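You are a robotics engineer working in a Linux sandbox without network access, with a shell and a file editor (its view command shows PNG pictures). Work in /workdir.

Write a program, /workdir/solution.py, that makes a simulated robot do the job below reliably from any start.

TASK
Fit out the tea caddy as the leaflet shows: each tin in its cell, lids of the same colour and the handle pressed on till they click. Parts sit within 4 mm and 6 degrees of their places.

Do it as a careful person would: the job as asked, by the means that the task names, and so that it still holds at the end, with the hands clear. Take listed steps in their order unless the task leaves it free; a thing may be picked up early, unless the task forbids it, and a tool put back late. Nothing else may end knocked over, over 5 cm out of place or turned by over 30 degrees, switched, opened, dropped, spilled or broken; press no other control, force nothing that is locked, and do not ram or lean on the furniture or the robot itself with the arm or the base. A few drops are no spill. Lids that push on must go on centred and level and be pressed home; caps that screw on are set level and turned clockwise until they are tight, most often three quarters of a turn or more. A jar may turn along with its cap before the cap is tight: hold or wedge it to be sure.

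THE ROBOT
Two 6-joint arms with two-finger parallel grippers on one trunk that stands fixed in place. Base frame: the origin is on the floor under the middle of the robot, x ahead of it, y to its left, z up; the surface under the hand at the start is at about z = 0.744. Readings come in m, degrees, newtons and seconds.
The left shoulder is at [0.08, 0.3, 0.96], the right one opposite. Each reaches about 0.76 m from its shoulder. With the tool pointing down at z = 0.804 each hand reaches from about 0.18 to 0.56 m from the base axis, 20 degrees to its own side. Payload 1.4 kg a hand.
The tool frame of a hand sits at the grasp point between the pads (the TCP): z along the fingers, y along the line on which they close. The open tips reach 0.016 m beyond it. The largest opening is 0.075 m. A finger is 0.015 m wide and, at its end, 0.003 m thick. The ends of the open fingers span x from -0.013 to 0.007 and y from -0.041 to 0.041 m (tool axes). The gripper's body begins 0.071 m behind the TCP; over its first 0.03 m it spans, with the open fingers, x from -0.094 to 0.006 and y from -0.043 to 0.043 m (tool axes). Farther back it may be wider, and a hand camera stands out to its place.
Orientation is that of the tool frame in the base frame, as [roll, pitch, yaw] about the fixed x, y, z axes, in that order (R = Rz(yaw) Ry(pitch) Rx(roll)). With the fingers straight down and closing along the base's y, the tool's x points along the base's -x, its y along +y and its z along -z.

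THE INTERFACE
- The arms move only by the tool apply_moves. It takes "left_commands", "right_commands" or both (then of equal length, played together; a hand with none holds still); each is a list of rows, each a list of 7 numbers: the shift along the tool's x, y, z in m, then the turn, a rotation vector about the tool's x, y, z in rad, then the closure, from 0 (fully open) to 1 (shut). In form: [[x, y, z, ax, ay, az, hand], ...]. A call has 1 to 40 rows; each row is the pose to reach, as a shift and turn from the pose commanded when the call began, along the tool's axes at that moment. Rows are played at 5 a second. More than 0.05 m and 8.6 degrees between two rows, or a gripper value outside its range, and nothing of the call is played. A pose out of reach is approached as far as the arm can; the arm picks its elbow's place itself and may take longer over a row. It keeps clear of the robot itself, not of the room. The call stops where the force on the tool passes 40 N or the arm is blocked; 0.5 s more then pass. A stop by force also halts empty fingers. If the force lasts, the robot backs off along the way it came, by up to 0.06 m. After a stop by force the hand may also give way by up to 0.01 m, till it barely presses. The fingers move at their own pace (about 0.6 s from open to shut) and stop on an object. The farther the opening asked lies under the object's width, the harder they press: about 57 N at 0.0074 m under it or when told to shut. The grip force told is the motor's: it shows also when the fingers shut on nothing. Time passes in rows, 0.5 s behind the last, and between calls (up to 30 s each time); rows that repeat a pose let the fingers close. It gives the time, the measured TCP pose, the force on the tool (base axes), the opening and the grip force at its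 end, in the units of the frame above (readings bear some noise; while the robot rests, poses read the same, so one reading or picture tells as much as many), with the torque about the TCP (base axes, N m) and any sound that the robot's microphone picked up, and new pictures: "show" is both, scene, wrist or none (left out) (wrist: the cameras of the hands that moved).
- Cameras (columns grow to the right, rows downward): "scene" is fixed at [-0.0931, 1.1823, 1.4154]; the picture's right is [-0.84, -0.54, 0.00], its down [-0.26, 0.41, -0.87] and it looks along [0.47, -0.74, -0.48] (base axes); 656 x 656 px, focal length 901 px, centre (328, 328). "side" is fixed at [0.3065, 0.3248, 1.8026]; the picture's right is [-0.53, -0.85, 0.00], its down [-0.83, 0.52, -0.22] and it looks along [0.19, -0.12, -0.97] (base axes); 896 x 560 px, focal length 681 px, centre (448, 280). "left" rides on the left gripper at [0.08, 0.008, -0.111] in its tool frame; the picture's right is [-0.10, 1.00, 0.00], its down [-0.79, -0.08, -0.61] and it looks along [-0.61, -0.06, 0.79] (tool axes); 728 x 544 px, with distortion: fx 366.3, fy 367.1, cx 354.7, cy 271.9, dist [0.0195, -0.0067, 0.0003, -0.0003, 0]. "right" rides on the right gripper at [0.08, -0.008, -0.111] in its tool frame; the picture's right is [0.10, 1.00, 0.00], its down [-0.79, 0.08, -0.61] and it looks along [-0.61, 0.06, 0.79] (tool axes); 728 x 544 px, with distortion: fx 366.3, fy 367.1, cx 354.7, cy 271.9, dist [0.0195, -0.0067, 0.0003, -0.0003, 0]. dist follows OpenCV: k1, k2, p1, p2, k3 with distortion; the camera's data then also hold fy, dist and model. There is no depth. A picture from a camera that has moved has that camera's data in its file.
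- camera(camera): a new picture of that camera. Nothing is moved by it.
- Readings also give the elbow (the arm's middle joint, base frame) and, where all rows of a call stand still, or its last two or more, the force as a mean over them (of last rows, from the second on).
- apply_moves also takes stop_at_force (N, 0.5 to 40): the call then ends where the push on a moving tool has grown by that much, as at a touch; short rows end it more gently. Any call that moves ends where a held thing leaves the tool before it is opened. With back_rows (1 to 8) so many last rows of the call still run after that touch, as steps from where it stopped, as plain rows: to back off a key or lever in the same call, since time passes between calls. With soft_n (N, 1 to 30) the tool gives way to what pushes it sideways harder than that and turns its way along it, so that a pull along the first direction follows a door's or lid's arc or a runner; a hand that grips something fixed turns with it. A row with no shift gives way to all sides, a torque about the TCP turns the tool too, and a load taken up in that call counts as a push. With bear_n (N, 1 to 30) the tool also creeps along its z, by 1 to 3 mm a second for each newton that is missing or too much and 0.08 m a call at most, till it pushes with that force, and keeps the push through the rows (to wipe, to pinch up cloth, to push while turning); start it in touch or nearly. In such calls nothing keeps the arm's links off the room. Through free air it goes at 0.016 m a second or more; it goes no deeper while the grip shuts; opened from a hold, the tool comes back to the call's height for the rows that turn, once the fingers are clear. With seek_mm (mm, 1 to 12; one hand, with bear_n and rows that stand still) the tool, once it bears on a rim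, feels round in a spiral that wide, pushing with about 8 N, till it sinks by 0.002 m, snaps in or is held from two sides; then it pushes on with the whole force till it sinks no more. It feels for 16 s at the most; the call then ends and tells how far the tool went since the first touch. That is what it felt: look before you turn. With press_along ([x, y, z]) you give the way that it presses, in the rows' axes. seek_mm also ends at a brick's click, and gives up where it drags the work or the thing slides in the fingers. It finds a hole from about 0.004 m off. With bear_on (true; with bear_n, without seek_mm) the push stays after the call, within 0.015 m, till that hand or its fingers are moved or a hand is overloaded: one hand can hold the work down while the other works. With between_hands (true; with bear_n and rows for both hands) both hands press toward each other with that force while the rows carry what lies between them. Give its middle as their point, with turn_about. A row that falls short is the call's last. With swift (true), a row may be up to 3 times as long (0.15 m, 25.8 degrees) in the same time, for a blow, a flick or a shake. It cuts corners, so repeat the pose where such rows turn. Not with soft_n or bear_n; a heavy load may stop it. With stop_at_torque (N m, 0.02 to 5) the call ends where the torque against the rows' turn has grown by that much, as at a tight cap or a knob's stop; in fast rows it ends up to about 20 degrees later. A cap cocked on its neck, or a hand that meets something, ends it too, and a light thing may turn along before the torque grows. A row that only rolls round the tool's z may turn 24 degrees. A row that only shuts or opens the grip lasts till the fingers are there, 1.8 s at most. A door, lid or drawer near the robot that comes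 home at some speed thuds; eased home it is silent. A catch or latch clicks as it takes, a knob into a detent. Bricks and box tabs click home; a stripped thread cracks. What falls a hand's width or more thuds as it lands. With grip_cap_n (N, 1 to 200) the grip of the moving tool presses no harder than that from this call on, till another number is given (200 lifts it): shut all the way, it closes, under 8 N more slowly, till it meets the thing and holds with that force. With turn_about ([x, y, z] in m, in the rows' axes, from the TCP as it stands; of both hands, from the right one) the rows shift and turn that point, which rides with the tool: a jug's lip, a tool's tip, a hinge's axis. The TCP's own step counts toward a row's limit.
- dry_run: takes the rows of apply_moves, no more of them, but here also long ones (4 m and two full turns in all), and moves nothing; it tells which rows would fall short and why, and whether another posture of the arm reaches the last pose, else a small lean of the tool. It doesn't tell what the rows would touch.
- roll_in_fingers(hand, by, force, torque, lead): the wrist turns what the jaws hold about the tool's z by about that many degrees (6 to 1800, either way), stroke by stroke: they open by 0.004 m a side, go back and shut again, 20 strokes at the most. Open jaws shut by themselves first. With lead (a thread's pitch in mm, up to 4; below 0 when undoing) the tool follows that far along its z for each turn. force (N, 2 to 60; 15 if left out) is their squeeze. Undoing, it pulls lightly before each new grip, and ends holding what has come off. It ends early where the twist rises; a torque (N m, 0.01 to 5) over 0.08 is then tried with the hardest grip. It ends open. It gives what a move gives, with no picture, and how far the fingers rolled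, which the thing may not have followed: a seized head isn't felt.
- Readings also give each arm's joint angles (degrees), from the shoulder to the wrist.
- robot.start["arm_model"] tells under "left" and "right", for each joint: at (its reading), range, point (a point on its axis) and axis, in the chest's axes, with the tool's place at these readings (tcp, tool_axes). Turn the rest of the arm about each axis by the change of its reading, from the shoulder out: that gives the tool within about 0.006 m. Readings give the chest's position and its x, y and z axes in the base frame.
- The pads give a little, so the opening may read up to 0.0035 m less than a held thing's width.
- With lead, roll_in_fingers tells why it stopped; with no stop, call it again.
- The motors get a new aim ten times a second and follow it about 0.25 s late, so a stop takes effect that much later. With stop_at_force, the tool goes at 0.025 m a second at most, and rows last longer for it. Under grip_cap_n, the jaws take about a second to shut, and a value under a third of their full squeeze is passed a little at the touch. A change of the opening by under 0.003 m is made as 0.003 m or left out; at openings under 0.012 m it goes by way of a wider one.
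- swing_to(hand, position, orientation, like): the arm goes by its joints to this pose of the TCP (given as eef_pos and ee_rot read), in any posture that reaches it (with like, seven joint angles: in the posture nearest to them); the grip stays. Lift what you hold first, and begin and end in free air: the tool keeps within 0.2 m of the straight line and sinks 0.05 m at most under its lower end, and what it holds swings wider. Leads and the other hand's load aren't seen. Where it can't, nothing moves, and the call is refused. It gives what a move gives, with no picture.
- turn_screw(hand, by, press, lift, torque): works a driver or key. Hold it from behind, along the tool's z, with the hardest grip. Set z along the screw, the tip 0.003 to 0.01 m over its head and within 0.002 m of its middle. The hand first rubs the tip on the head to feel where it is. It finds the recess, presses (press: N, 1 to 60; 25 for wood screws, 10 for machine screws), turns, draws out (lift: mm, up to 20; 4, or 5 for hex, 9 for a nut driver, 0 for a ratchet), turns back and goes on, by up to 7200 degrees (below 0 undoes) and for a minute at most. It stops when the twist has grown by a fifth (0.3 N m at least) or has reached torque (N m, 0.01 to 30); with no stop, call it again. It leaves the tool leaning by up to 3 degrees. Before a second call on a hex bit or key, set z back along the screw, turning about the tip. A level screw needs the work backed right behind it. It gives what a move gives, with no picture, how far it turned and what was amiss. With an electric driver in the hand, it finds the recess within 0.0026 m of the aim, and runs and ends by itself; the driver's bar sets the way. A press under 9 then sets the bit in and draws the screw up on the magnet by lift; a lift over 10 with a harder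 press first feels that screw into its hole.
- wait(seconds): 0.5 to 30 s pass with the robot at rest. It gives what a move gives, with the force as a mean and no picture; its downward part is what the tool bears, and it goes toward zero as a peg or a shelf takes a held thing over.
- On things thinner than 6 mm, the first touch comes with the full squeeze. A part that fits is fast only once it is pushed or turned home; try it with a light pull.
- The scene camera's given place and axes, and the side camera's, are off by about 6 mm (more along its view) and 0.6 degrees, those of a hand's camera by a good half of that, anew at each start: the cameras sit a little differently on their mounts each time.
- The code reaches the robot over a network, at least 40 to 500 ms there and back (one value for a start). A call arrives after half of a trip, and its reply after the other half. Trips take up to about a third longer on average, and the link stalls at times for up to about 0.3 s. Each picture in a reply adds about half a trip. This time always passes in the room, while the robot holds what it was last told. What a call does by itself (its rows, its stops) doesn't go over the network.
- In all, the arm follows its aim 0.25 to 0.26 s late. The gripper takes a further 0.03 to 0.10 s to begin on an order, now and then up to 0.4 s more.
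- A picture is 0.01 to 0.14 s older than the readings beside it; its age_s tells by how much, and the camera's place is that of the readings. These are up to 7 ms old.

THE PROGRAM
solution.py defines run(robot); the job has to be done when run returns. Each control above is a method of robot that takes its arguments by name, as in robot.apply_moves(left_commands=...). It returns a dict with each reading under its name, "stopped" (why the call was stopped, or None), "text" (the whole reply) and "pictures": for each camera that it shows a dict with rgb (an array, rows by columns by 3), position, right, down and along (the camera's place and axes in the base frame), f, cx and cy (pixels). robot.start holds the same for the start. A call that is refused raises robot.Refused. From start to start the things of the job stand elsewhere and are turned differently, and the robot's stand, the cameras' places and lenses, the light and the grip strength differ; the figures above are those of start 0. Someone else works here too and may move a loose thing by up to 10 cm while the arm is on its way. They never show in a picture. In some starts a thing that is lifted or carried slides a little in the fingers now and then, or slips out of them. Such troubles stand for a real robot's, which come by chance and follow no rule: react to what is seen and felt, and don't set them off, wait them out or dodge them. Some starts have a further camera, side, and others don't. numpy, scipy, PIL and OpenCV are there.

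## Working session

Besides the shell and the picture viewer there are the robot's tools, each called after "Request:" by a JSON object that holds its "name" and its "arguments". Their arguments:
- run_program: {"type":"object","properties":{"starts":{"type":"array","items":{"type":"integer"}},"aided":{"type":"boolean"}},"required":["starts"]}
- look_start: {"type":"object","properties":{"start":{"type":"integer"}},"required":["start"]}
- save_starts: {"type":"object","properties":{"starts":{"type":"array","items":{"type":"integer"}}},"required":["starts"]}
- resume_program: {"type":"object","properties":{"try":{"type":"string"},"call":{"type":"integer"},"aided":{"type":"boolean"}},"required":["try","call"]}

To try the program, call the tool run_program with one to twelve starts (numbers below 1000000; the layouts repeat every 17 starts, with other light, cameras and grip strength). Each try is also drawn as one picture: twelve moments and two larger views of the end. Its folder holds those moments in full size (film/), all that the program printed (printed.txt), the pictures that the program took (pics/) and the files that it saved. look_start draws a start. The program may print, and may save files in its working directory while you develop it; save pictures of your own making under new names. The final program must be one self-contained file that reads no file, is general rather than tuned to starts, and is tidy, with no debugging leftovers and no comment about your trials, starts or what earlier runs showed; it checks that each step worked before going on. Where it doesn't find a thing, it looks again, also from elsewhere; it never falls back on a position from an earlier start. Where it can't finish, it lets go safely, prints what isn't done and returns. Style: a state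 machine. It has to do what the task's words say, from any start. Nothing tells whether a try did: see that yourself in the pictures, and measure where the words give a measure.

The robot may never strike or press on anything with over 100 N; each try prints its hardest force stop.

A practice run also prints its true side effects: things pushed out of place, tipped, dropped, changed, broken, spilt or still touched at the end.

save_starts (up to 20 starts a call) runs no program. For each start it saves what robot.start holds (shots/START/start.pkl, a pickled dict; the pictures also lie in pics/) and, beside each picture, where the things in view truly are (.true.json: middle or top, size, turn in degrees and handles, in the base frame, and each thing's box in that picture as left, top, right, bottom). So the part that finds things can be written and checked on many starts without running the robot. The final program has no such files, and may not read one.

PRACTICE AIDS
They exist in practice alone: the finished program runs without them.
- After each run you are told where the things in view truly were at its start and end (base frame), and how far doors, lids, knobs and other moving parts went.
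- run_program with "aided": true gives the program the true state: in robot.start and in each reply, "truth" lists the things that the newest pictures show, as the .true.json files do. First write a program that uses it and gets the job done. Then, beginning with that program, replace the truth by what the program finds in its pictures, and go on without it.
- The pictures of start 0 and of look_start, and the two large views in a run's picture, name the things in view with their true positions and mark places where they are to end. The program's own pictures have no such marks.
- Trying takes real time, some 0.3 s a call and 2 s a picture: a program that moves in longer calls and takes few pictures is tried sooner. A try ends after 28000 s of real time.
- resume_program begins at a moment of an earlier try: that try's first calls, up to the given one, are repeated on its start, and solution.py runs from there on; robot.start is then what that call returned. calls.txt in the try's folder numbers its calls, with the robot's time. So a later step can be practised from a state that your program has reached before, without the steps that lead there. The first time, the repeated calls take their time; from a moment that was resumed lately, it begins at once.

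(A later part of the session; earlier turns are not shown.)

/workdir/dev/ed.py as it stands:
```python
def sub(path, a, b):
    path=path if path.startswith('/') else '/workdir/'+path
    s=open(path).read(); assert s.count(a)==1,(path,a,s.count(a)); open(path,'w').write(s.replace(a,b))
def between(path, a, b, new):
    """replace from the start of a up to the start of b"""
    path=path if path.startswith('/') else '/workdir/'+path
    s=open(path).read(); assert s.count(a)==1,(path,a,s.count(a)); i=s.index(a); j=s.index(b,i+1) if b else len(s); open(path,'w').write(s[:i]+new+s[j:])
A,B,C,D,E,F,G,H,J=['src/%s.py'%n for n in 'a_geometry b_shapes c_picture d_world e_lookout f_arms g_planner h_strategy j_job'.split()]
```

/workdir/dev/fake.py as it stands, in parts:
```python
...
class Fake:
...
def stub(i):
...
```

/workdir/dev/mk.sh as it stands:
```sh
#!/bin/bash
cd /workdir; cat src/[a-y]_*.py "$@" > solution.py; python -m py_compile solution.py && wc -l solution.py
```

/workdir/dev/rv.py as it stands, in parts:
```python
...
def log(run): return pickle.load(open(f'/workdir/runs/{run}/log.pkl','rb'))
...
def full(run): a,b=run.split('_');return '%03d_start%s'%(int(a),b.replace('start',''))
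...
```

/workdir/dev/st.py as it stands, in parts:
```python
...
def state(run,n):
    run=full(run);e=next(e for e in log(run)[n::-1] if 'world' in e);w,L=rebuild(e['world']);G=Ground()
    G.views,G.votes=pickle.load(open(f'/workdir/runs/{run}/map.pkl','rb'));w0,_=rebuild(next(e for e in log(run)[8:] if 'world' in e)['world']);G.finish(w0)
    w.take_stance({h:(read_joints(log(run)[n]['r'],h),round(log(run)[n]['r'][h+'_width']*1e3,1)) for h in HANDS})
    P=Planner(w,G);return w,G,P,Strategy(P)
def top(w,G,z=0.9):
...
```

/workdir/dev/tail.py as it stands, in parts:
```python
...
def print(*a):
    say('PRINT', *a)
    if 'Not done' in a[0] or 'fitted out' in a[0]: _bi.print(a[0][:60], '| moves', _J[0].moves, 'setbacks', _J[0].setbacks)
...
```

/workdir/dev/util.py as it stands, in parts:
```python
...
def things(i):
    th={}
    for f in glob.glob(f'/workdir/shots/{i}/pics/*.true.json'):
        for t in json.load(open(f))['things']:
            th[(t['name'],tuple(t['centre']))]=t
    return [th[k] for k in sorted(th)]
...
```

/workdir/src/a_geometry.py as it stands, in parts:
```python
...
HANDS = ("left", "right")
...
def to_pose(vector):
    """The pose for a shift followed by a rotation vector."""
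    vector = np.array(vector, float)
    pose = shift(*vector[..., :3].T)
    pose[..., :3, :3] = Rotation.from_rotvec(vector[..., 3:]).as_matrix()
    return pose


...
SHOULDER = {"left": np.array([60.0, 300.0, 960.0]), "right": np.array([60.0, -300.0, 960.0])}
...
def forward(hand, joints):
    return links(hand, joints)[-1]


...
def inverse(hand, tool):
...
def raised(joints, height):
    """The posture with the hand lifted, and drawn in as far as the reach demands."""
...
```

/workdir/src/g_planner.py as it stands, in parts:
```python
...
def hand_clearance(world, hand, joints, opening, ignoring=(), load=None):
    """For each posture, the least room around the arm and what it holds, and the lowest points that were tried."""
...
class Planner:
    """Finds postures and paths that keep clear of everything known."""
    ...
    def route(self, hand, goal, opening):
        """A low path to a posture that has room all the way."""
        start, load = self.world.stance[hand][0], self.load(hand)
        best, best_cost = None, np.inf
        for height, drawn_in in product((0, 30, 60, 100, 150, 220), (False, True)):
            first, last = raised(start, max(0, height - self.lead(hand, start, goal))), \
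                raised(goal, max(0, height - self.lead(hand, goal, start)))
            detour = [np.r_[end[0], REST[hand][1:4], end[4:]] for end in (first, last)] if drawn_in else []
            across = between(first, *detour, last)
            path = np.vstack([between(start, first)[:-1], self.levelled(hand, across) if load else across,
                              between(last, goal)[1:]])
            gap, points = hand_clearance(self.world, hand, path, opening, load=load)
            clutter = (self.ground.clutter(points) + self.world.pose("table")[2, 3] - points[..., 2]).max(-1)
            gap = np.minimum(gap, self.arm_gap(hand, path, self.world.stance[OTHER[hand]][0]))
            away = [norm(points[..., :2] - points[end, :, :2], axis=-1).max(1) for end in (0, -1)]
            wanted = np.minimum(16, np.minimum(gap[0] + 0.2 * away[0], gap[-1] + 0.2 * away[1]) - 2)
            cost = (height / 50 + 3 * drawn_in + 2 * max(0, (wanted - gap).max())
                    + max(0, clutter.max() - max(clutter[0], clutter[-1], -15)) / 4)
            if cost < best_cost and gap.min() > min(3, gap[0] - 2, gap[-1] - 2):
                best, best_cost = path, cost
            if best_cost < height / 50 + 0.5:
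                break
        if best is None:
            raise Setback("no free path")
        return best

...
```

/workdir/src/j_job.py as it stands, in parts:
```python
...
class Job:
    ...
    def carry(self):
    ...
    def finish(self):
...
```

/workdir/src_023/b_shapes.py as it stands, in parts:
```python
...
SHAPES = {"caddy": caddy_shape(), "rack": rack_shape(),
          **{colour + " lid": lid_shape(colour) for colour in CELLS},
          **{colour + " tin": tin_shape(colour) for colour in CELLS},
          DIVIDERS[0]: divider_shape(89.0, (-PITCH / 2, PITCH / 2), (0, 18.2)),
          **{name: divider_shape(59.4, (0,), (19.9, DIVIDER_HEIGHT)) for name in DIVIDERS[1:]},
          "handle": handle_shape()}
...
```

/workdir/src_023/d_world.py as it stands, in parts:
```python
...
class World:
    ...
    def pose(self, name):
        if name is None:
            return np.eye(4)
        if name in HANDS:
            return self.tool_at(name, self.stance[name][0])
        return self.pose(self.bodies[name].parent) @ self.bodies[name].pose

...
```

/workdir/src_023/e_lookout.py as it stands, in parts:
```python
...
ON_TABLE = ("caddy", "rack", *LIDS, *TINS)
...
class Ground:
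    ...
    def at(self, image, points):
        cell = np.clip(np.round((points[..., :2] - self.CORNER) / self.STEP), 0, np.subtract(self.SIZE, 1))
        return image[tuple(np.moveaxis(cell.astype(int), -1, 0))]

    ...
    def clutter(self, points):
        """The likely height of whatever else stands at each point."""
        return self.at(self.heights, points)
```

View /workdir/runs/024_start11/film.png

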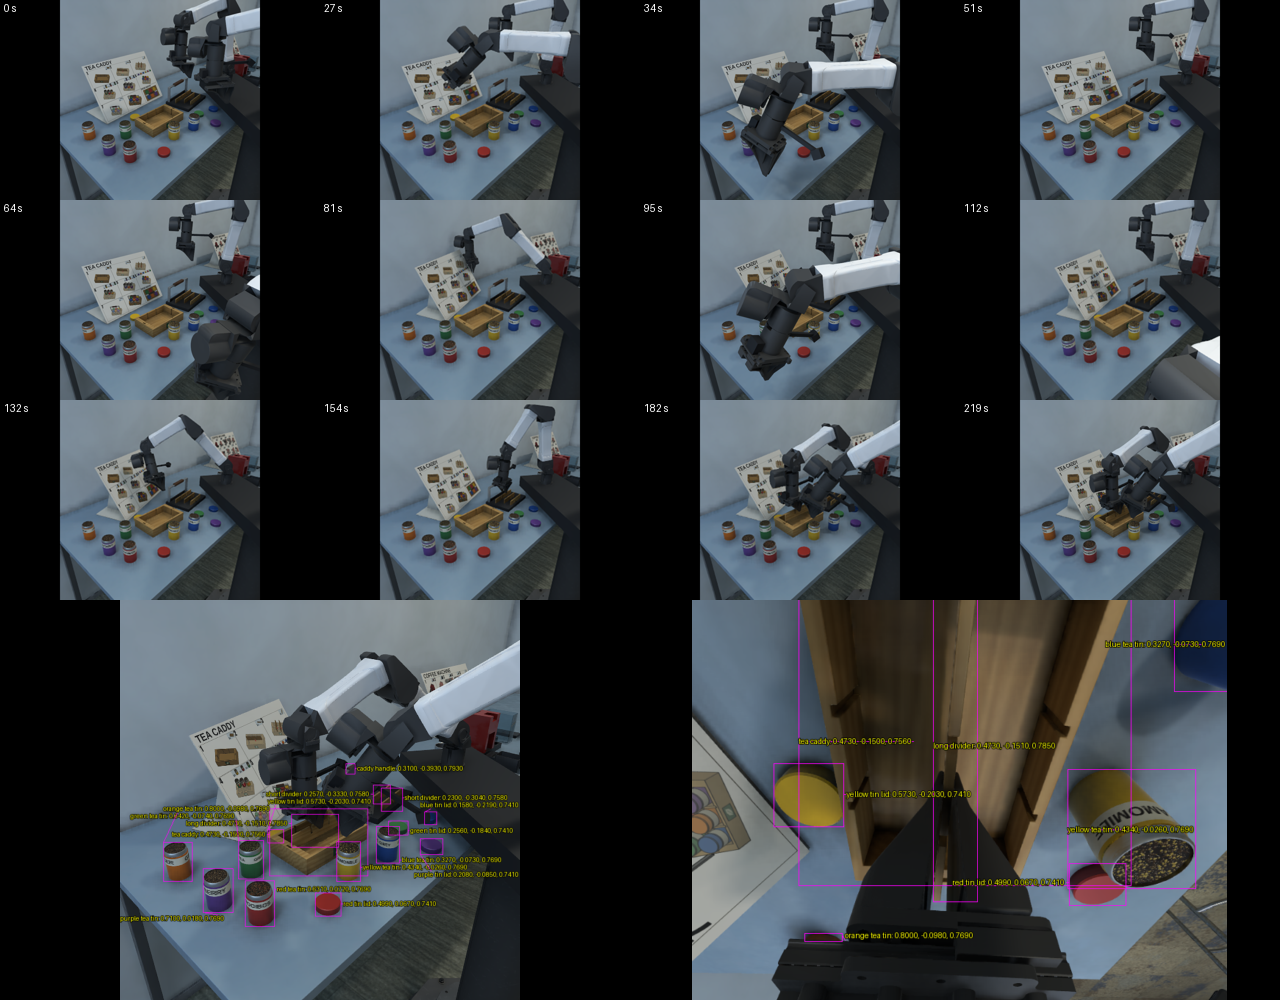

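```bash
cd /workdir && export OMP_NUM_THREADS=1 && cat > dev/var.py <<'E'
import sys; sys.path.insert(0,'/workdir/dev')
import util,numpy as np,os,collections
V=collections.defaultdict(list)
for i in sorted(int(x) for x in os.listdir('/workdir/shots')):
    th=util.things(i);d={t['name']:np.array(t['centre'][:2])*1e3 for t in th}
    far=max(min(np.hypot(*(p-(60,s*300))) for s in (-1,1)) for n,p in d.items() if ' tin' in n and 'lid' not in n)
    farl=max(min(np.hypot(*(p-(60,s*300))) for s in (-1,1)) for n,p in d.items() if 'lid' in n)
    near=min(p[0] for p in d.values())
    for v in V[i%17]:
        if np.abs(v[0]-d['tea caddy']).max()<6: v[1].append(i);break
    else: V[i%17].append((d['tea caddy'],[i],far,farl,near))
for k in V: print(k,' | '.join('%s T%d L%d x%d'%(','.join(map(str,v[1])),*v[2:]) for v in V[k]))
E
python dev/var.py; cat dev/st.py | head -20
```

```text
0 0,17,34,51,68,85 T618 L439 x339
1 1 T739 L464 x286 | 18 T867 L521 x205 | 35 T974 L636 x334 | 52,86 T962 L616 x286 | 69 T716 L445 x229
2 2,19,87 T604 L589 x378 | 36,53 T544 L532 x293 | 70 T632 L637 x396
3 3,20,37,54,71,88 T610 L454 x377
4 4,21,38,55,72,89 T500 L568 x237
5 5,39,56,73,90 T753 L562 x363 | 22 T590 L451 x219
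6 6,40,74 T613 L725 x357 | 23,57,91 T563 L675 x307
7 7,24,41,58,75,92 T598 L653 x366
8 8,25,59 T676 L439 x335 | 42,76,93 T630 L401 x285
9 9,26,60,77,94 T648 L496 x362 | 43 T598 L457 x312
10 10,44,61,78,95 T700 L746 x337 | 27 T658 L679 x276
11 11,45,62 T767 L537 x158 | 28,79,96 T697 L611 x306
12 12,46,80 T641 L483 x327 | 29,63 T547 L391 x229
13 13,81 T561 L695 x280 | 30,47,64 T622 L743 x336
14 14,31,48,65,82 T678 L659 x378
15 15,32,66,83 T567 L615 x207 | 49 T801 L534 x236
16 16,33,50,67,84 T698 L634 x317
"""helpers: strategy/planner from a logged world; top view drawing"""
import sys; sys.path.insert(0,'/workdir/dev')
from rv import *
def state(run,n):
    run=full(run);e=next(e for e in log(run)[n::-1] if 'world' in e);w,L=rebuild(e['world']);G=Ground()
    G.views,G.votes=pickle.load(open(f'/workdir/runs/{run}/map.pkl','rb'));w0,_=rebuild(next(e for e in log(run)[8:] if 'world' in e)['world']);G.finish(w0)
    w.take_stance({h:(read_joints(log(run)[n]['r'],h),round(log(run)[n]['r'][h+'_width']*1e3,1)) for h in HANDS})
    P=Planner(w,G);return w,G,P,Strategy(P)
def top(w,G,z=0.9):
    im=np.full((int(700*z),int(1100*z),3),255,np.uint8);px=lambda p:np.c_[(550-p[:,1])*z,(900-p[:,0])*z].astype(np.int32)
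    for c,r,h in zip(px(G.cells),G.reaches.ravel(),G.heights.ravel()):
        if r or h: cv2.circle(im,tuple(c),4,(200,200,255) if h else (225,225,225),-1)
    col=dict(green=(0,160,0),red=(0,0,220),yellow=(0,200,220),blue=(220,80,0),orange=(0,130,255),purple=(160,0,160))
    for n in SHAPES:
        if n in w.bodies:
            pts=px(carry(w.pose(n),np.vstack(SHAPES[n].solids)));cv2.drawContours(im,[cv2.convexHull(pts)],0,col.get(n.split()[0],(0,0,0)),-1 if 'tin' in n else 2)
    return im
```

```bash
cd /workdir && export OMP_NUM_THREADS=1 && cat > /tmp/c.py <<'E'
import sys; sys.path.insert(0,'/workdir/dev')
from st import *
w,G,P,S=state('24_11',26);L=log(full('24_11'))
im=top(w,G);z=.9;px=lambda p:np.c_[(550-p[:,1])*z,(900-p[:,0])*z].astype(np.int32)
e=L[27];R=np.array(e['kw']['right_commands']);T=forward('right',L[26]['cmd']['right'])@to_pose(R[:,:6]*[1e3,1e3,1e3,1,1,1]);Q=inverse('right',T)
gap,pts=hand_clearance(w,'right',Q,8)
cl=(G.clutter(pts)+w.pose('table')[2,3]-pts[...,2]).max(-1)
for t,c in list(zip(T,cl))[::2]: print((t[:3,3]-(0,0,w.pose('table')[2,3])).round(),round(c))
for p in px(T[:,:3,3]): cv2.circle(im,tuple(p),3,(255,0,0),-1)
for p in px(pts[-1]): cv2.circle(im,tuple(p),1,(0,0,0),-1)
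import glob
f=sorted(glob.glob('/workdir/runs/024_start11/pics/*scene.png'));print(len(f))
a=[cv2.resize(cv2.imread(x),(420,315)) for x in (f[7],f[8])]
cv2.imwrite('/workdir/v/a.png',np.hstack([im[:,300:],np.vstack(a)]))
E
python /tmp/c.py
```

```text
[ 345. -297.  107.] -94
[ 344. -301.  134.] -121
[ 356. -319.  136.] -123
[ 369. -336.  141.] -128
[ 381. -353.  144.] -131
[ 392. -371.  147.] -133
[ 403. -389.  147.] -134
[ 414. -407.  147.] -101
[ 425. -428.  145.] -66
[ 435. -450.  143.] -35
[ 445. -475.  139.] -26
[ 453. -502.  135.] -55
[ 460. -532.  130.] -62
[ 463. -564.  125.] -86
[ 464. -581.  123.] -75
17
```

View /workdir/v/a.png

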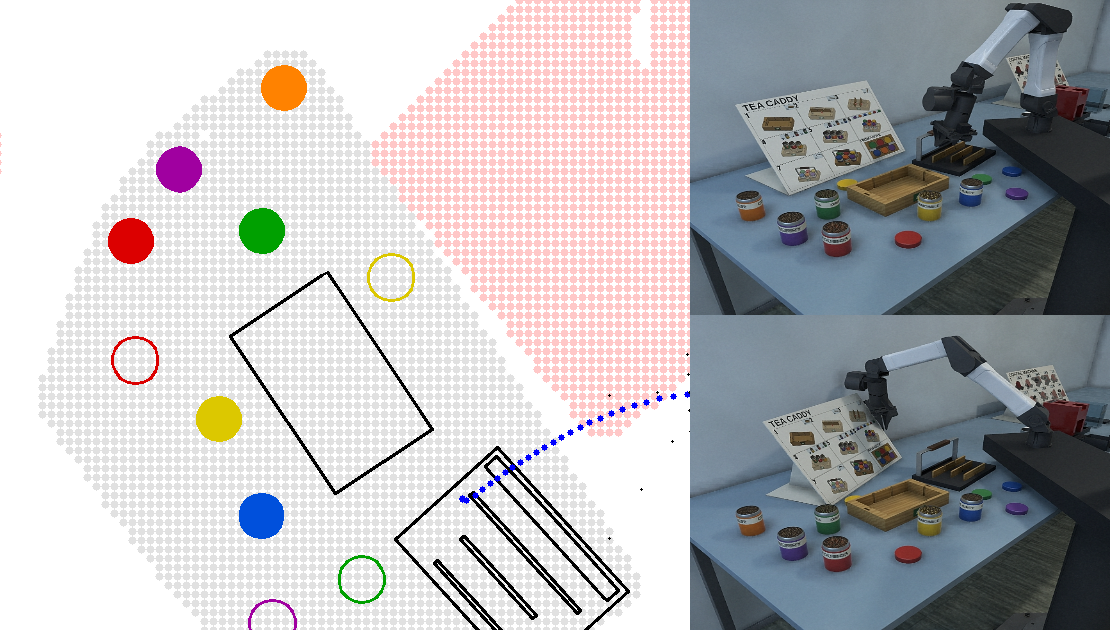

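```bash
cd /workdir && export OMP_NUM_THREADS=1 && cd dev && python - <<'E'
from ed import *
between(E,'    def finish(self, world):','    def at(self, image','''    def finish(self, world):
        """Draws the maps. The work area is the bare table among the things; what else there is may rise steeply from it."""
        corners = [carry(world.pose(name), SHAPES[name].solids[0]) for name in ON_TABLE if name in world.bodies]
        planes = ConvexHull(np.vstack([*corners, *SHOULDER.values()])[:, :2]).equations
        among = (self.cells @ planes[:, :2].T + planes[:, 2] < 20).all(1).reshape(self.SIZE)
        far = np.all([norm(self.cells - SHOULDER[hand][:2], axis=1) > 380 for hand in HANDS], 0).reshape(self.SIZE)
        bare = ((self.votes > 0.35 * self.views) & (self.votes > 1)).reshape(self.SIZE)
        bare = cv2.medianBlur(bare.astype(np.uint8), 3)
        taken = (bare == 0) & (np.maximum.accumulate(bare) & (self.views > 1).reshape(self.SIZE) | far & ~among)
        taken = cv2.morphologyEx(taken, cv2.MORPH_OPEN, np.ones((3, 3)))
        self.reaches, beyond = (self.STEP * cv2.distanceTransform(area, cv2.DIST_L2, 3)
                                for area in (bare & among, 1 - (bare & among)))
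        self.heights = cv2.dilate(taken, np.ones((7, 7))) * np.minimum(40 * taken + 1.6 * beyond, 270)

''')
E
cd ..; dev/mk.sh dev/tail.py; cat > /tmp/f.py <<'E'
import sys; sys.path.insert(0,'/workdir/dev')
from fake import *
import os,builtins;os.chdir('/tmp');stub(33)
r=Planner.route
def route(s,hand,goal,opening):
    try: return r(s,hand,goal,opening)
    except Setback:
        st=s.world.stance[hand][0];P=builtins.print
        P(hand,np.degrees(st),np.degrees(goal),forward(hand,st)[:3,3],forward(hand,goal)[:3,3],opening)
        for h in (0,60,150):
            path=between(st,raised(st,h),raised(goal,h),goal);P(hand_clearance(s.world,hand,path,opening)[0].round())
        raise SystemExit
Planner.route=route
G['run'](Fake(33))
E
python /tmp/f.py
```

```text
2263 solution.py
right [ 25.9  59.3 -43.9  51.6  -5.5 -12. ] [ 11.6  80.1 -63.4  40.3 -31.6 -39.2] [554.7 -52.1 849.3] [ 663.5 -111.4  781.4] 72.0
[ 21.  21.  14.  10.   6.   2.  -1.  -5.  -6.  -6.  -5.  -7. -14. -21. -27. -29. -22. -14.  -7.   1.   8.   8.]
[21. 24. 24. 24. 24. 24. 24. 24. 24. 24. 24. 24. 24. 24. 24. 24. 24. 24. 24. 24. 24. 24. 24. 20. 14.  7.  1.  1.  3.  5.  6.  7.  8.]
[21. 24. 24. 24. 24. 24. 24. 24. 24. 24. 24. 24. 24. 24. 24. 24. 24. 24. 24. 24. 24. 24. 24. 24. 24. 24. 24. 24. 24. 24. 24. 24. 24. 24. 24. 24. 24. 24. 24. 24. 24. 11.  1.  3.  5.  6.  7.  8.]
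```

```bash
cd /workdir && export OMP_NUM_THREADS=1 && cd dev && python - <<'E'
from ed import *
sub(G,"gap.min() > min(3, gap[0] - 2, gap[-1] - 2)","gap.min() > min(0, gap[0], gap[-1]) - 2")
E
cd ..; dev/mk.sh dev/tail.py; for d in runs/024_*; do cp $d/map.pkl maps/${d##*start}.pkl; done; for d in runs/019_*; do cp $d/map.pkl maps/${d##*start}.pkl; done; ls maps | tr '\n' ' '; (for s in 33 15 28; do echo == $s; timeout 280 python dev/fake.py $s 2>&1 | cut -c1-120| tail -4; done > /tmp/o1 &  for s in 1 29 10; do echo == $s; timeout 280 python dev/fake.py $s 2>&1 | cut -c1-120| tail -4; done > /tmp/o2; wait); cat /tmp/o1 /tmp/o2
```

```text
2263 solution.py
0.pkl 1.pkl 10.pkl 11.pkl 13.pkl 14.pkl 15.pkl 18.pkl 2.pkl 20.pkl 22.pkl 23.pkl 27.pkl 29.pkl 3.pkl 30.pkl 33.pkl 4.pkl 5.pkl 6.pkl 7.pkl 8.pkl 9.pkl == 33
The caddy is fitted out. | moves 17 setbacks 0
[276 587] == MOVE yellow lid right -> yellow tin cost 6.7 tilt 44 from [ 665. -110.] to [500.  67.]
[352 752] PRINT The caddy is fitted out.
== 15
The caddy is fitted out. | moves 18 setbacks 0
[310 668] == MOVE handle left -> table cost 2.7 tilt 45 from [600.  53.] to [390.  10.]
[366 801] PRINT The caddy is fitted out.
== 28
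The caddy is fitted out. | moves 18 setbacks 0
[8 15] == MOVE caddy left -> table cost 0.3 tilt 10 from [540. 212.] to [500. 172.]
[364 765] PRINT The caddy is fitted out.
== 1
The caddy is fitted out. | moves 18 setbacks 0
[8 15] == MOVE caddy left -> table cost 0.0 tilt 0 from [525. 358.] to [505. 378.]
[364 798] PRINT The caddy is fitted out.
== 29
The caddy is fitted out. | moves 17 setbacks 0
[352 764] PRINT The caddy is fitted out.
== 10
[40 97] == MOVE caddy left -> table cost 0.7 tilt 30 from [589.  99.] to [469.  79.]
[363 813] == MOVE handle right -> table cost 2.5 tilt 20 from [ 609. -174.] to [ 300. -160.]
[380 862] == MOVE blue lid right -> table cost 8.5 tilt 58 from [ 793. -158.] to [ 680. -220.]
[438 1001] PRINT The caddy is fitted out.
```

Request:
{"name": "run_program", "arguments": {"starts": [14,10,15,1,4,8,9,3,28,0,22,70], "aided": true}}

```text
start 14: the program ran to its end; ended at 1886 s after 687 calls; force stops 0; side effects: none; picture: runs/025_start14/film.png
truly, at the start (base frame, m): tea caddy middle [0.725, 0.168, 0.755], turned -111.0 degrees; long divider middle [0.564, -0.251, 0.757], turned -123.0 degrees; short divider middle [0.497, -0.208, 0.757], turned -123.0 degrees; short divider middle [0.531, -0.23, 0.757], turned -123.0 degrees; green tea tin middle [0.443, 0.258, 0.769], turned 3.0 degrees; red tea tin middle [0.587, 0.374, 0.769], turned 49.0 degrees; yellow tea tin middle [0.473, 0.334, 0.769], turned -110.0 degrees; blue tea tin middle [0.598, 0.205, 0.769], turned 143.0 degrees; orange tea tin middle [0.736, 0.361, 0.769], turned 58.0 degrees; purple tea tin middle [0.527, 0.083, 0.769], turned 169.0 degrees; green tin lid middle [0.378, -0.247, 0.74], turned -159.0 degrees; red tin lid middle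 [0.434, 0.091, 0.74], turned 77.0 degrees; yellow tin lid middle [0.382, -0.03, 0.74], turned 7.0 degrees; blue tin lid middle [0.544, -0.047, 0.74], turned -38.0 degrees; orange tin lid middle [0.718, -0.256, 0.74], turned -121.0 degrees; purple tin lid middle [0.399, -0.157, 0.74], turned -134.0 degrees
truly, at the end (base frame, m): tea caddy middle [0.489, 0.009, 0.755], turned -88.0 degrees; long divider middle [0.488, 0.009, 0.758], turned -88.0 degrees; short divider middle [0.489, -0.02, 0.758], turned -177.0 degrees; short divider middle [0.487, 0.039, 0.758], turned -178.0 degrees; green tea tin middle [0.513, 0.069, 0.775], turned -138.0 degrees; red tea tin middle [0.518, 0.009, 0.775], turned -139.0 degrees; yellow tea tin middle [0.518, -0.049, 0.775], turned -147.0 degrees; blue tea tin middle [0.455, 0.069, 0.775], turned -122.0 degrees; orange tea tin middle [0.459, 0.006, 0.775], turned 0.0 degrees; purple tea tin middle [0.46, -0.052, 0.775], turned 151.0 degrees; green tin lid middle [0.513, 0.069, 0.808], turned -66.0 degrees; red tin lid middle [0.518, 0.009, 0.808], turned 11.0 degrees; yellow tin lid middle [0.518, -0.049, 0.808], turned 40.0 degrees; blue tin lid middle [0.455, 0.069, 0.808], turned -157.0 degrees; orange tin lid middle [0.459, 0.006, 0.808], turned -68.0 degrees; purple tin lid middle [0.46, -0.052, 0.808], turned 99.0 degrees
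The caddy is fitted out. | moves 27 setbacks 0

start 10: the program ran to its end; ended at 1588 s after 580 calls; force stops 0; side effects: none; picture: runs/025_start10/film.png
truly, at the start (base frame, m): tea caddy middle [0.589, 0.099, 0.765], turned -105.0 degrees; long divider middle [0.57, -0.166, 0.767], turned -101.0 degrees; short divider middle [0.491, -0.15, 0.767], turned -101.0 degrees; short divider middle [0.531, -0.158, 0.767], turned -101.0 degrees; green tea tin middle [0.493, 0.503, 0.778], turned 131.0 degrees; red tea tin middle [0.753, 0.211, 0.778], turned 7.0 degrees; yellow tea tin middle [0.544, 0.361, 0.778], turned 153.0 degrees; blue tea tin middle [0.716, 0.053, 0.778], turned 108.0 degrees; orange tea tin middle [0.681, 0.45, 0.778], turned 3.0 degrees; purple tea tin middle [0.472, 0.182, 0.778], turned 46.0 degrees; green tin lid middle [0.439, -0.003, 0.75], turned 5.0 degrees; red tin lid middle [0.368, 0.181, 0.75], turned 164.0 degrees; yellow tin lid middle [0.44, -0.313, 0.75], turned -146.0 degrees; blue tin lid middle [0.793, -0.158, 0.75], turned -36.0 degrees; orange tin lid middle [0.337, -0.13, 0.75], turned -81.0 degrees; purple tin lid middle [0.454, 0.364, 0.75], turned -61.0 degrees
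truly, at the end (base frame, m): tea caddy middle [0.443, 0.076, 0.765], turned -105.0 degrees; long divider middle [0.442, 0.076, 0.768], turned -105.0 degrees; short divider middle [0.435, 0.048, 0.768], turned 165.0 degrees; short divider middle [0.45, 0.105, 0.768], turned 165.0 degrees; green tea tin middle [0.485, 0.127, 0.784], turned 86.0 degrees; red tea tin middle [0.471, 0.071, 0.784], turned -97.0 degrees; yellow tea tin middle [0.453, 0.01, 0.784], turned 107.0 degrees; blue tea tin middle [0.43, 0.141, 0.784], turned 154.0 degrees; orange tea tin middle [0.412, 0.083, 0.784], turned 18.0 degrees; purple tea tin middle [0.398, 0.029, 0.784], turned 0.0 degrees; green tin lid middle [0.485, 0.127, 0.818], turned 99.0 degrees; red tin lid middle [0.471, 0.071, 0.818], turned 129.0 degrees; yellow tin lid middle [0.453, 0.01, 0.818], turned 149.0 degrees; blue tin lid middle [0.793, -0.158, 0.75], turned -36.0 degrees; orange tin lid middle [0.337, -0.13, 0.75], turned -81.0 degrees; purple tin lid middle [0.454, 0.364, 0.75], turned -61.0 degrees
Not done: blue lid, orange lid, purple lid, handle | moves 23 setbacks 28

start 15: the program ran to its end; ended at 1000 s after 441 calls; force stops 0; side effects: none; picture: runs/025_start15/film.png
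truly, at the start (base frame, m): tea caddy middle [0.497, 0.373, 0.765], turned -166.0 degrees; long divider middle [0.56, 0.047, 0.767], turned -82.0 degrees; short divider middle [0.481, 0.035, 0.767], turned -82.0 degrees; short divider middle [0.521, 0.041, 0.767], turned -82.0 degrees; green tea tin middle [0.549, 0.588, 0.779], turned 95.0 degrees; red tea tin middle [0.4, 0.49, 0.779], turned -101.0 degrees; yellow tea tin middle [0.387, 0.573, 0.779], turned 119.0 degrees; blue tea tin middle [0.332, 0.36, 0.779], turned 70.0 degrees; orange tea tin middle [0.224, 0.401, 0.779], turned 72.0 degrees; purple tea tin middle [0.283, 0.537, 0.779], turned 71.0 degrees; green tin lid middle [0.429, 0.22, 0.75], turned -84.0 degrees; red tin lid middle [0.207, 0.497, 0.75], turned -156.0 degrees; yellow tin lid middle [0.408, -0.087, 0.75], turned 102.0 degrees; blue tin lid middle [0.655, 0.142, 0.75], turned 21.0 degrees; orange tin lid middle [0.326, -0.012, 0.75], turned 89.0 degrees; purple tin lid middle [0.351, 0.112, 0.75], turned 144.0 degrees
truly, at the end (base frame, m): tea caddy middle [0.491, 0.372, 0.765], turned -167.0 degrees; long divider middle [0.491, 0.372, 0.768], turned 14.0 degrees; short divider middle [0.519, 0.379, 0.768], turned -77.0 degrees; short divider middle [0.462, 0.365, 0.768], turned 103.0 degrees; green tea tin middle [0.553, 0.359, 0.785], turned 69.0 degrees; red tea tin middle [0.496, 0.344, 0.785], turned 173.0 degrees; yellow tea tin middle [0.439, 0.33, 0.785], turned 13.0 degrees; blue tea tin middle [0.539, 0.413, 0.785], turned -104.0 degrees; orange tea tin middle [0.482, 0.399, 0.785], turned 145.0 degrees; purple tea tin middle [0.426, 0.387, 0.785], turned 55.0 degrees; green tin lid middle [0.553, 0.359, 0.818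], turned -110.0 degrees; red tin lid middle [0.496, 0.344, 0.818], turned 168.0 degrees; yellow tin lid middle [0.439, 0.33, 0.818], turned 35.0 degrees; blue tin lid middle [0.539, 0.413, 0.818], turned 44.0 degrees; orange tin lid middle [0.482, 0.399, 0.818], turned -88.0 degrees; purple tin lid middle [0.426, 0.387, 0.818], turned 137.0 degrees
The caddy is fitted out. | moves 18 setbacks 1

start 1: the program ran to its end; ended at 1237 s after 528 calls; force stops 0; side effects: none; picture: runs/025_start1/film.png
truly, at the start (base frame, m): tea caddy middle [0.525, 0.358, 0.761], turned -81.0 degrees; long divider middle [0.614, 0.087, 0.763], turned -63.0 degrees; short divider middle [0.543, 0.052, 0.763], turned -63.0 degrees; short divider middle [0.579, 0.069, 0.763], turned -63.0 degrees; green tea tin middle [0.687, 0.693, 0.774], turned 151.0 degrees; red tea tin middle [0.286, 0.635, 0.774], turned 131.0 degrees; yellow tea tin middle [0.534, 0.543, 0.774], turned 60.0 degrees; blue tea tin middle [0.356, 0.303, 0.774], turned -74.0 degrees; orange tea tin middle [0.522, 0.682, 0.774], turned -119.0 degrees; purple tea tin middle [0.649, 0.346, 0.774], turned 38.0 degrees; green tin lid middle [0.421, 0.233, 0.746], turned 171.0 degrees; red tin lid middle [0.387, 0.397, 0.746], turned 24.0 degrees; yellow tin lid middle [0.37, 0.144, 0.746], turned 17.0 degrees; blue tin lid middle [0.446, -0.042, 0.746], turned -130.0 degrees; orange tin lid middle [0.389, 0.039, 0.746], turned -29.0 degrees; purple tin lid middle [0.377, 0.538, 0.746], turned 157.0 degrees
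truly, at the end (base frame, m): tea caddy middle [0.518, 0.357, 0.761], turned -81.0 degrees; long divider middle [0.517, 0.357, 0.764], turned -81.0 degrees; short divider middle [0.522, 0.328, 0.764], turned 9.0 degrees; short divider middle [0.513, 0.386, 0.764], turned 8.0 degrees; green tea tin middle [0.536, 0.422, 0.78], turned 50.0 degrees; red tea tin middle [0.544, 0.36, 0.78], turned -111.0 degrees; yellow tea tin middle [0.553, 0.303, 0.78], turned -123.0 degrees; blue tea tin middle [0.478, 0.412, 0.78], turned -95.0 degrees; orange tea tin middle [0.486, 0.353, 0.78], turned 170.0 degrees; purple tea tin middle [0.495, 0.295, 0.78], turned 23.0 degrees; green tin lid middle [0.536, 0.422, 0.814], turned -59.0 degrees; red tin lid middle [0.544, 0.36, 0.814], turned -7.0 degrees; yellow tin lid middle [0.553, 0.303, 0.814], turned 115.0 degrees; blue tin lid middle [0.478, 0.412, 0.814], turned -154.0 degrees; orange tin lid middle [0.486, 0.353, 0.814], turned 60.0 degrees; purple tin lid middle [0.495, 0.295, 0.814], turned 85.0 degrees
The caddy is fitted out. | moves 19 setbacks 0

start 4: the program ran to its end; ended at 1402 s after 537 calls; force stops 0; side effects: none; picture: runs/025_start4/film.png
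truly, at the start (base frame, m): tea caddy middle [0.498, 0.125, 0.762], turned -80.0 degrees; long divider middle [0.689, -0.091, 0.764], turned -84.0 degrees; short divider middle [0.609, -0.099, 0.764], turned -84.0 degrees; short divider middle [0.649, -0.095, 0.764], turned -84.0 degrees; green tea tin middle [0.45, 0.468, 0.775], turned 117.0 degrees; red tea tin middle [0.429, 0.272, 0.775], turned -7.0 degrees; yellow tea tin middle [0.358, 0.481, 0.775], turned 75.0 degrees; blue tea tin middle [0.559, 0.297, 0.775], turned 87.0 degrees; orange tea tin middle [0.338, 0.374, 0.775], turned -106.0 degrees; purple tea tin middle [0.546, 0.421, 0.775], turned -141.0 degrees; green tin lid middle [0.623, 0.223, 0.747], turned -57.0 degrees; red tin lid middle [0.237, 0.469, 0.747], turned -171.0 degrees; yellow tin lid middle [0.425, -0.077, 0.747], turned -23.0 degrees; blue tin lid middle [0.337, -0.114, 0.747], turned -34.0 degrees; orange tin lid middle [0.486, -0.213, 0.747], turned -107.0 degrees; purple tin lid middle [0.244, 0.383, 0.747], turned 91.0 degrees
truly, at the end (base frame, m): tea caddy middle [0.495, 0.125, 0.762], turned -80.0 degrees; long divider middle [0.495, 0.125, 0.765], turned -80.0 degrees; short divider middle [0.5, 0.097, 0.765], turned 10.0 degrees; short divider middle [0.49, 0.154, 0.765], turned 10.0 degrees; green tea tin middle [0.512, 0.189, 0.781], turned 89.0 degrees; red tea tin middle [0.522, 0.131, 0.781], turned -75.0 degrees; yellow tea tin middle [0.533, 0.074, 0.781], turned 14.0 degrees; blue tea tin middle [0.454, 0.178, 0.781], turned 146.0 degrees; orange tea tin middle [0.464, 0.121, 0.781], turned 126.0 degrees; purple tea tin middle [0.475, 0.061, 0.781], turned -32.0 degrees; green tin lid middle [0.512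, 0.189, 0.815], turned -86.0 degrees; red tin lid middle [0.522, 0.131, 0.815], turned -170.0 degrees; yellow tin lid middle [0.533, 0.074, 0.815], turned 117.0 degrees; blue tin lid middle [0.454, 0.178, 0.815], turned 16.0 degrees; orange tin lid middle [0.464, 0.121, 0.815], turned 113.0 degrees; purple tin lid middle [0.475, 0.061, 0.815], turned -78.0 degrees
The caddy is fitted out. | moves 23 setbacks 0

start 8: the program ran to its end; ended at 1225 s after 550 calls; force stops 0; side effects: none; picture: runs/025_start8/film.png
truly, at the start (base frame, m): tea caddy middle [0.544, 0.033, 0.771], turned -99.0 degrees; long divider middle [0.595, -0.239, 0.773], turned -95.0 degrees; short divider middle [0.515, -0.232, 0.773], turned -95.0 degrees; short divider middle [0.555, -0.236, 0.773], turned -95.0 degrees; green tea tin middle [0.594, 0.245, 0.784], turned 81.0 degrees; red tea tin middle [0.43, 0.446, 0.784], turned 11.0 degrees; yellow tea tin middle [0.678, 0.024, 0.784], turned -85.0 degrees; blue tea tin middle [0.521, 0.359, 0.784], turned 102.0 degrees; orange tea tin middle [0.335, 0.352, 0.784], turned -72.0 degrees; purple tea tin middle [0.676, 0.36, 0.784], turned 75.0 degrees; green tin lid middle [0.394, 0.112, 0.756], turned 19.0 degrees; red tin lid middle [0.418, 0.2, 0.756], turned -9.0 degrees; yellow tin lid middle [0.4, -0.201, 0.756], turned 3.0 degrees; blue tin lid middle [0.39, -0.106, 0.756], turned 99.0 degrees; orange tin lid middle [0.384, 0.003, 0.756], turned -67.0 degrees; purple tin lid middle [0.417, 0.307, 0.756], turned -166.0 degrees
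truly, at the end (base frame, m): tea caddy middle [0.492, 0.009, 0.771], turned -98.0 degrees; long divider middle [0.491, 0.009, 0.774], turned -98.0 degrees; short divider middle [0.495, 0.038, 0.774], turned 172.0 degrees; short divider middle [0.487, -0.02, 0.774], turned 172.0 degrees; green tea tin middle [0.527, 0.064, 0.79], turned 64.0 degrees; red tea tin middle [0.519, 0.007, 0.79], turned -67.0 degrees; yellow tea tin middle [0.513, -0.055, 0.79], turned -94.0 degrees; blue tea tin middle [0.469, 0.072, 0.79], turned -167.0 degrees; orange tea tin middle [0.461, 0.016, 0.79], turned -142.0 degrees; purple tea tin middle [0.453, -0.043, 0.79], turned 98.0 degrees; green tin lid middle [0.527, 0.064, 0.824], turned 11.0 degrees; red tin lid middle [0.519, 0.007, 0.824], turned 2.0 degrees; yellow tin lid middle [0.513, -0.055, 0.824], turned -74.0 degrees; blue tin lid middle [0.469, 0.072, 0.824], turned 130.0 degrees; orange tin lid middle [0.461, 0.016, 0.824], turned -65.0 degrees; purple tin lid middle [0.453, -0.043, 0.824], turned 126.0 degrees
The caddy is fitted out. | moves 20 setbacks 0

start 9: the program ran to its end; ended at 1907 s after 757 calls; force stops 0; side effects: caddy tin yellow on the floor; picture: runs/025_start9/film.png
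truly, at the start (base frame, m): tea caddy middle [0.532, 0.142, 0.768], turned -85.0 degrees; long divider middle [0.615, -0.157, 0.77], turned -94.0 degrees; short divider middle [0.535, -0.152, 0.77], turned -94.0 degrees; short divider middle [0.575, -0.155, 0.77], turned -94.0 degrees; green tea tin middle [0.657, 0.455, 0.782], turned 79.0 degrees; red tea tin middle [0.642, 0.352, 0.782], turned -136.0 degrees; yellow tea tin middle [0.397, 0.436, 0.782], turned -161.0 degrees; blue tea tin middle [0.461, 0.336, 0.782], turned -121.0 degrees; orange tea tin middle [0.362, 0.212, 0.782], turned -99.0 degrees; purple tea tin middle [0.706, 0.245, 0.782], turned 144.0 degrees; green tin lid middle [0.473, -0.024, 0.753], turned -21.0 degrees; red tin lid middle [0.381, 0.341, 0.753], turned -87.0 degrees; yellow tin lid middle [0.39, -0.049, 0.753], turned -98.0 degrees; blue tin lid middle [0.401, -0.21, 0.753], turned -92.0 degrees; orange tin lid middle [0.381, -0.13, 0.753], turned -61.0 degrees; purple tin lid middle [0.394, 0.092, 0.753], turned -21.0 degrees
truly, at the end (base frame, m): 
Not done: yellow tin, yellow lid | moves 20 setbacks 1

start 3: the program ran to its end; ended at 1189 s after 528 calls; force stops 0; side effects: none; picture: runs/025_start3/film.png
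truly, at the start (base frame, m): tea caddy middle [0.598, 0.065, 0.758], turned 6.0 degrees; long divider middle [0.567, -0.155, 0.76], turned -67.0 degrees; short divider middle [0.493, -0.186, 0.76], turned -67.0 degrees; short divider middle [0.53, -0.17, 0.76], turned -67.0 degrees; green tea tin middle [0.48, 0.32, 0.771], turned -39.0 degrees; red tea tin middle [0.647, 0.189, 0.771], turned -82.0 degrees; yellow tea tin middle [0.391, 0.314, 0.771], turned 159.0 degrees; blue tea tin middle [0.499, 0.198, 0.771], turned 4.0 degrees; orange tea tin middle [0.658, 0.423, 0.771], turned 90.0 degrees; purple tea tin middle [0.562, 0.354, 0.771], turned 120.0 degrees; green tin lid middle [0.377, -0.116, 0.743], turned 79.0 degrees; red tin lid middle [0.443, 0.417, 0.743], turned -6.0 degrees; yellow tin lid middle [0.39, -0.217, 0.743], turned -23.0 degrees; blue tin lid middle [0.51, -0.362, 0.743], turned -70.0 degrees; orange tin lid middle [0.406, -0.313, 0.743], turned 77.0 degrees; purple tin lid middle [0.408, 0.089, 0.743], turned -73.0 degrees
truly, at the end (base frame, m): tea caddy middle [0.413, 0.06, 0.758], turned -17.0 degrees; long divider middle [0.412, 0.06, 0.761], turned -17.0 degrees; short divider middle [0.44, 0.051, 0.761], turned 73.0 degrees; short divider middle [0.384, 0.068, 0.761], turned 73.0 degrees; green tea tin middle [0.363, 0.106, 0.777], turned -140.0 degrees; red tea tin middle [0.419, 0.09, 0.777], turned -67.0 degrees; yellow tea tin middle [0.477, 0.069, 0.777], turned 44.0 degrees; blue tea tin middle [0.346, 0.049, 0.777], turned 148.0 degrees; orange tea tin middle [0.402, 0.032, 0.777], turned 92.0 degrees; purple tea tin middle [0.459, 0.017, 0.777], turned -127.0 degrees; green tin lid middle [0.363, 0.106, 0.811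], turned 101.0 degrees; red tin lid middle [0.419, 0.09, 0.811], turned 77.0 degrees; yellow tin lid middle [0.477, 0.069, 0.811], turned -80.0 degrees; blue tin lid middle [0.346, 0.049, 0.811], turned -47.0 degrees; orange tin lid middle [0.402, 0.032, 0.811], turned 30.0 degrees; purple tin lid middle [0.459, 0.017, 0.811], turned 131.0 degrees
The caddy is fitted out. | moves 21 setbacks 1

start 28: the program ran to its end; ended at 1038 s after 464 calls; force stops 0; side effects: none; picture: runs/025_start28/film.png
truly, at the start (base frame, m): tea caddy middle [0.54, 0.212, 0.765], turned -101.0 degrees; long divider middle [0.559, -0.073, 0.767], turned -93.0 degrees; short divider middle [0.479, -0.069, 0.767], turned -93.0 degrees; short divider middle [0.519, -0.071, 0.767], turned -93.0 degrees; green tea tin middle [0.605, 0.385, 0.778], turned -143.0 degrees; red tea tin middle [0.494, 0.48, 0.778], turned 117.0 degrees; yellow tea tin middle [0.424, 0.272, 0.778], turned 103.0 degrees; blue tea tin middle [0.381, 0.163, 0.778], turned -118.0 degrees; orange tea tin middle [0.734, 0.48, 0.778], turned 65.0 degrees; purple tea tin middle [0.588, 0.498, 0.778], turned -59.0 degrees; green tin lid middle [0.41, 0.034, 0.75], turned 137.0 degrees; red tin lid middle [0.404, 0.383, 0.75], turned -28.0 degrees; yellow tin lid middle [0.669, 0.248, 0.75], turned -106.0 degrees; blue tin lid middle [0.365, -0.06, 0.75], turned -132.0 degrees; orange tin lid middle [0.33, -0.244, 0.75], turned -172.0 degrees; purple tin lid middle [0.306, 0.07, 0.75], turned -170.0 degrees
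truly, at the end (base frame, m): tea caddy middle [0.496, 0.174, 0.765], turned -113.0 degrees; long divider middle [0.496, 0.175, 0.768], turned 67.0 degrees; short divider middle [0.484, 0.147, 0.768], turned -23.0 degrees; short divider middle [0.508, 0.202, 0.768], turned -23.0 degrees; green tea tin middle [0.545, 0.217, 0.784], turned -167.0 degrees; red tea tin middle [0.522, 0.164, 0.784], turned 75.0 degrees; yellow tea tin middle [0.498, 0.11, 0.784], turned 30.0 degrees; blue tea tin middle [0.49, 0.241, 0.784], turned -121.0 degrees; orange tea tin middle [0.466, 0.185, 0.784], turned 61.0 degrees; purple tea tin middle [0.443, 0.132, 0.784], turned -62.0 degrees; green tin lid middle [0.545, 0.217, 0.818], turned 174.0 degrees; red tin lid middle [0.522, 0.164, 0.818], turned -121.0 degrees; yellow tin lid middle [0.498, 0.11, 0.818], turned -140.0 degrees; blue tin lid middle [0.49, 0.241, 0.818], turned -155.0 degrees; orange tin lid middle [0.466, 0.185, 0.818], turned -95.0 degrees; purple tin lid middle [0.443, 0.132, 0.818], turned 177.0 degrees
The caddy is fitted out. | moves 19 setbacks 0

start 0: the program ran to its end; ended at 1560 s after 715 calls; force stops 0; side effects: none; picture: runs/025_start0/film.png
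truly, at the start (base frame, m): tea caddy middle [0.527, 0.186, 0.766], turned -84.0 degrees; long divider middle [0.655, -0.04, 0.768], turned -87.0 degrees; short divider middle [0.575, -0.044, 0.768], turned -87.0 degrees; short divider middle [0.615, -0.042, 0.768], turned -87.0 degrees; green tea tin middle [0.339, 0.387, 0.779], turned -168.0 degrees; red tea tin middle [0.451, 0.381, 0.779], turned 99.0 degrees; yellow tea tin middle [0.641, 0.268, 0.779], turned -166.0 degrees; blue tea tin middle [0.653, 0.123, 0.779], turned 71.0 degrees; orange tea tin middle [0.385, 0.247, 0.779], turned 168.0 degrees; purple tea tin middle [0.548, 0.367, 0.779], turned 20.0 degrees; green tin lid middle [0.42, -0.048, 0.751], turned 166.0 degrees; red tin lid middle [0.346, 0.524, 0.751], turned -77.0 degrees; yellow tin lid middle [0.392, 0.08, 0.751], turned 52.0 degrees; blue tin lid middle [0.473, -0.18, 0.751], turned 81.0 degrees; orange tin lid middle [0.362, -0.2, 0.751], turned 71.0 degrees; purple tin lid middle [0.378, 0.165, 0.751], turned 25.0 degrees
truly, at the end (base frame, m): tea caddy middle [0.516, 0.183, 0.766], turned -87.0 degrees; long divider middle [0.516, 0.183, 0.769], turned -87.0 degrees; short divider middle [0.518, 0.154, 0.769], turned 3.0 degrees; short divider middle [0.515, 0.213, 0.769], turned 3.0 degrees; green tea tin middle [0.541, 0.243, 0.785], turned -95.0 degrees; red tea tin middle [0.543, 0.187, 0.785], turned 52.0 degrees; yellow tea tin middle [0.549, 0.125, 0.785], turned 159.0 degrees; blue tea tin middle [0.482, 0.243, 0.785], turned 54.0 degrees; orange tea tin middle [0.485, 0.184, 0.785], turned -135.0 degrees; purple tea tin middle [0.488, 0.124, 0.785], turned 173.0 degrees; green tin lid middle [0.541, 0.243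, 0.819], turned -2.0 degrees; red tin lid middle [0.543, 0.187, 0.819], turned 16.0 degrees; yellow tin lid middle [0.549, 0.125, 0.819], turned 44.0 degrees; blue tin lid middle [0.482, 0.243, 0.819], turned -116.0 degrees; orange tin lid middle [0.485, 0.184, 0.819], turned 95.0 degrees; purple tin lid middle [0.488, 0.124, 0.819], turned -21.0 degrees
The caddy is fitted out. | moves 22 setbacks 2

start 22: the program ran to its end; ended at 1397 s after 558 calls; force stops 0; side effects: none; picture: runs/025_start22/film.png
truly, at the start (base frame, m): tea caddy middle [0.465, 0.143, 0.758], turned -78.0 degrees; long divider middle [0.607, -0.085, 0.76], turned -88.0 degrees; short divider middle [0.527, -0.088, 0.76], turned -88.0 degrees; short divider middle [0.567, -0.087, 0.76], turned -88.0 degrees; green tea tin middle [0.281, 0.463, 0.771], turned -79.0 degrees; red tea tin middle [0.626, 0.22, 0.771], turned -108.0 degrees; yellow tea tin middle [0.508, 0.325, 0.771], turned 66.0 degrees; blue tea tin middle [0.635, 0.434, 0.771], turned -120.0 degrees; orange tea tin middle [0.353, 0.302, 0.771], turned 52.0 degrees; purple tea tin middle [0.519, 0.489, 0.771], turned -115.0 degrees; green tin lid middle [0.423, -0.032, 0.743], turned -137.0 degrees; red tin lid middle [0.219, 0.238, 0.743], turned -95.0 degrees; yellow tin lid middle [0.439, -0.172, 0.743], turned 114.0 degrees; blue tin lid middle [0.317, -0.013, 0.743], turned -158.0 degrees; orange tin lid middle [0.459, -0.28, 0.743], turned -19.0 degrees; purple tin lid middle [0.315, 0.174, 0.743], turned -156.0 degrees
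truly, at the end (base frame, m): tea caddy middle [0.422, 0.144, 0.758], turned -90.0 degrees; long divider middle [0.421, 0.144, 0.761], turned -90.0 degrees; short divider middle [0.421, 0.174, 0.761], turned 0.0 degrees; short divider middle [0.422, 0.115, 0.761], turned 0.0 degrees; green tea tin middle [0.449, 0.205, 0.777], turned 150.0 degrees; red tea tin middle [0.449, 0.146, 0.777], turned -158.0 degrees; yellow tea tin middle [0.449, 0.084, 0.777], turned -144.0 degrees; blue tea tin middle [0.39, 0.202, 0.777], turned -80.0 degrees; orange tea tin middle [0.39, 0.145, 0.777], turned 163.0 degrees; purple tea tin middle [0.392, 0.086, 0.777], turned -164.0 degrees; green tin lid middle [0.449, 0.205, 0.811], turned 73.0 degrees; red tin lid middle [0.449, 0.146, 0.811], turned 35.0 degrees; yellow tin lid middle [0.449, 0.084, 0.811], turned 164.0 degrees; blue tin lid middle [0.317, -0.013, 0.743], turned -158.0 degrees; orange tin lid middle [0.459, -0.28, 0.743], turned -19.0 degrees; purple tin lid middle [0.392, 0.086, 0.811], turned -25.0 degrees
Not done: blue lid, orange lid, handle | moves 71 setbacks 0

start 70: the program ran to its end; ended at 2118 s after 902 calls; force stops 0; side effects: none; picture: runs/025_start70/film.png
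truly, at the start (base frame, m): tea caddy middle [0.642, -0.117, 0.766], turned 22.0 degrees; long divider middle [0.796, -0.335, 0.768], turned -68.0 degrees; short divider middle [0.722, -0.365, 0.768], turned -68.0 degrees; short divider middle [0.759, -0.35, 0.768], turned -68.0 degrees; green tea tin middle [0.546, 0.238, 0.78], turned -81.0 degrees; red tea tin middle [0.681, 0.178, 0.78], turned 118.0 degrees; yellow tea tin middle [0.487, 0.085, 0.78], turned 83.0 degrees; blue tea tin middle [0.451, 0.184, 0.78], turned 109.0 degrees; orange tea tin middle [0.529, 0.001, 0.78], turned 161.0 degrees; purple tea tin middle [0.624, 0.299, 0.78], turned -33.0 degrees; green tin lid middle [0.49, -0.212, 0.751], turned 1.0 degrees; red tin lid middle [0.396, 0.1, 0.751], turned 15.0 degrees; yellow tin lid middle [0.617, -0.265, 0.751], turned -79.0 degrees; blue tin lid middle [0.55, -0.512, 0.751], turned -179.0 degrees; orange tin lid middle [0.626, -0.396, 0.751], turned -4.0 degrees; purple tin lid middle [0.649, 0.056, 0.751], turned 20.0 degrees
truly, at the end (base frame, m): tea caddy middle [0.492, -0.011, 0.766], turned 8.0 degrees; long divider middle [0.796, -0.335, 0.768], turned -68.0 degrees; short divider middle [0.722, -0.365, 0.768], turned -68.0 degrees; short divider middle [0.759, -0.35, 0.768], turned -68.0 degrees; green tea tin middle [0.546, 0.238, 0.78], turned -81.0 degrees; red tea tin middle [0.681, 0.178, 0.78], turned 118.0 degrees; yellow tea tin middle [0.487, 0.085, 0.78], turned 83.0 degrees; blue tea tin middle [0.451, 0.184, 0.78], turned 109.0 degrees; orange tea tin middle [0.566, 0.141, 0.78], turned 170.0 degrees; purple tea tin middle [0.624, 0.299, 0.78], turned -33.0 degrees; green tin lid middle [0.49, -0.212, 0.751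], turned 1.0 degrees; red tin lid middle [0.396, 0.1, 0.751], turned 15.0 degrees; yellow tin lid middle [0.588, -0.218, 0.751], turned -69.0 degrees; blue tin lid middle [0.468, -0.289, 0.751], turned 12.0 degrees; orange tin lid middle [0.437, -0.159, 0.751], turned -173.0 degrees; purple tin lid middle [0.649, 0.056, 0.751], turned 20.0 degrees
Not done: long divider, first short divider, second short di | moves 71 setbacks 0
```

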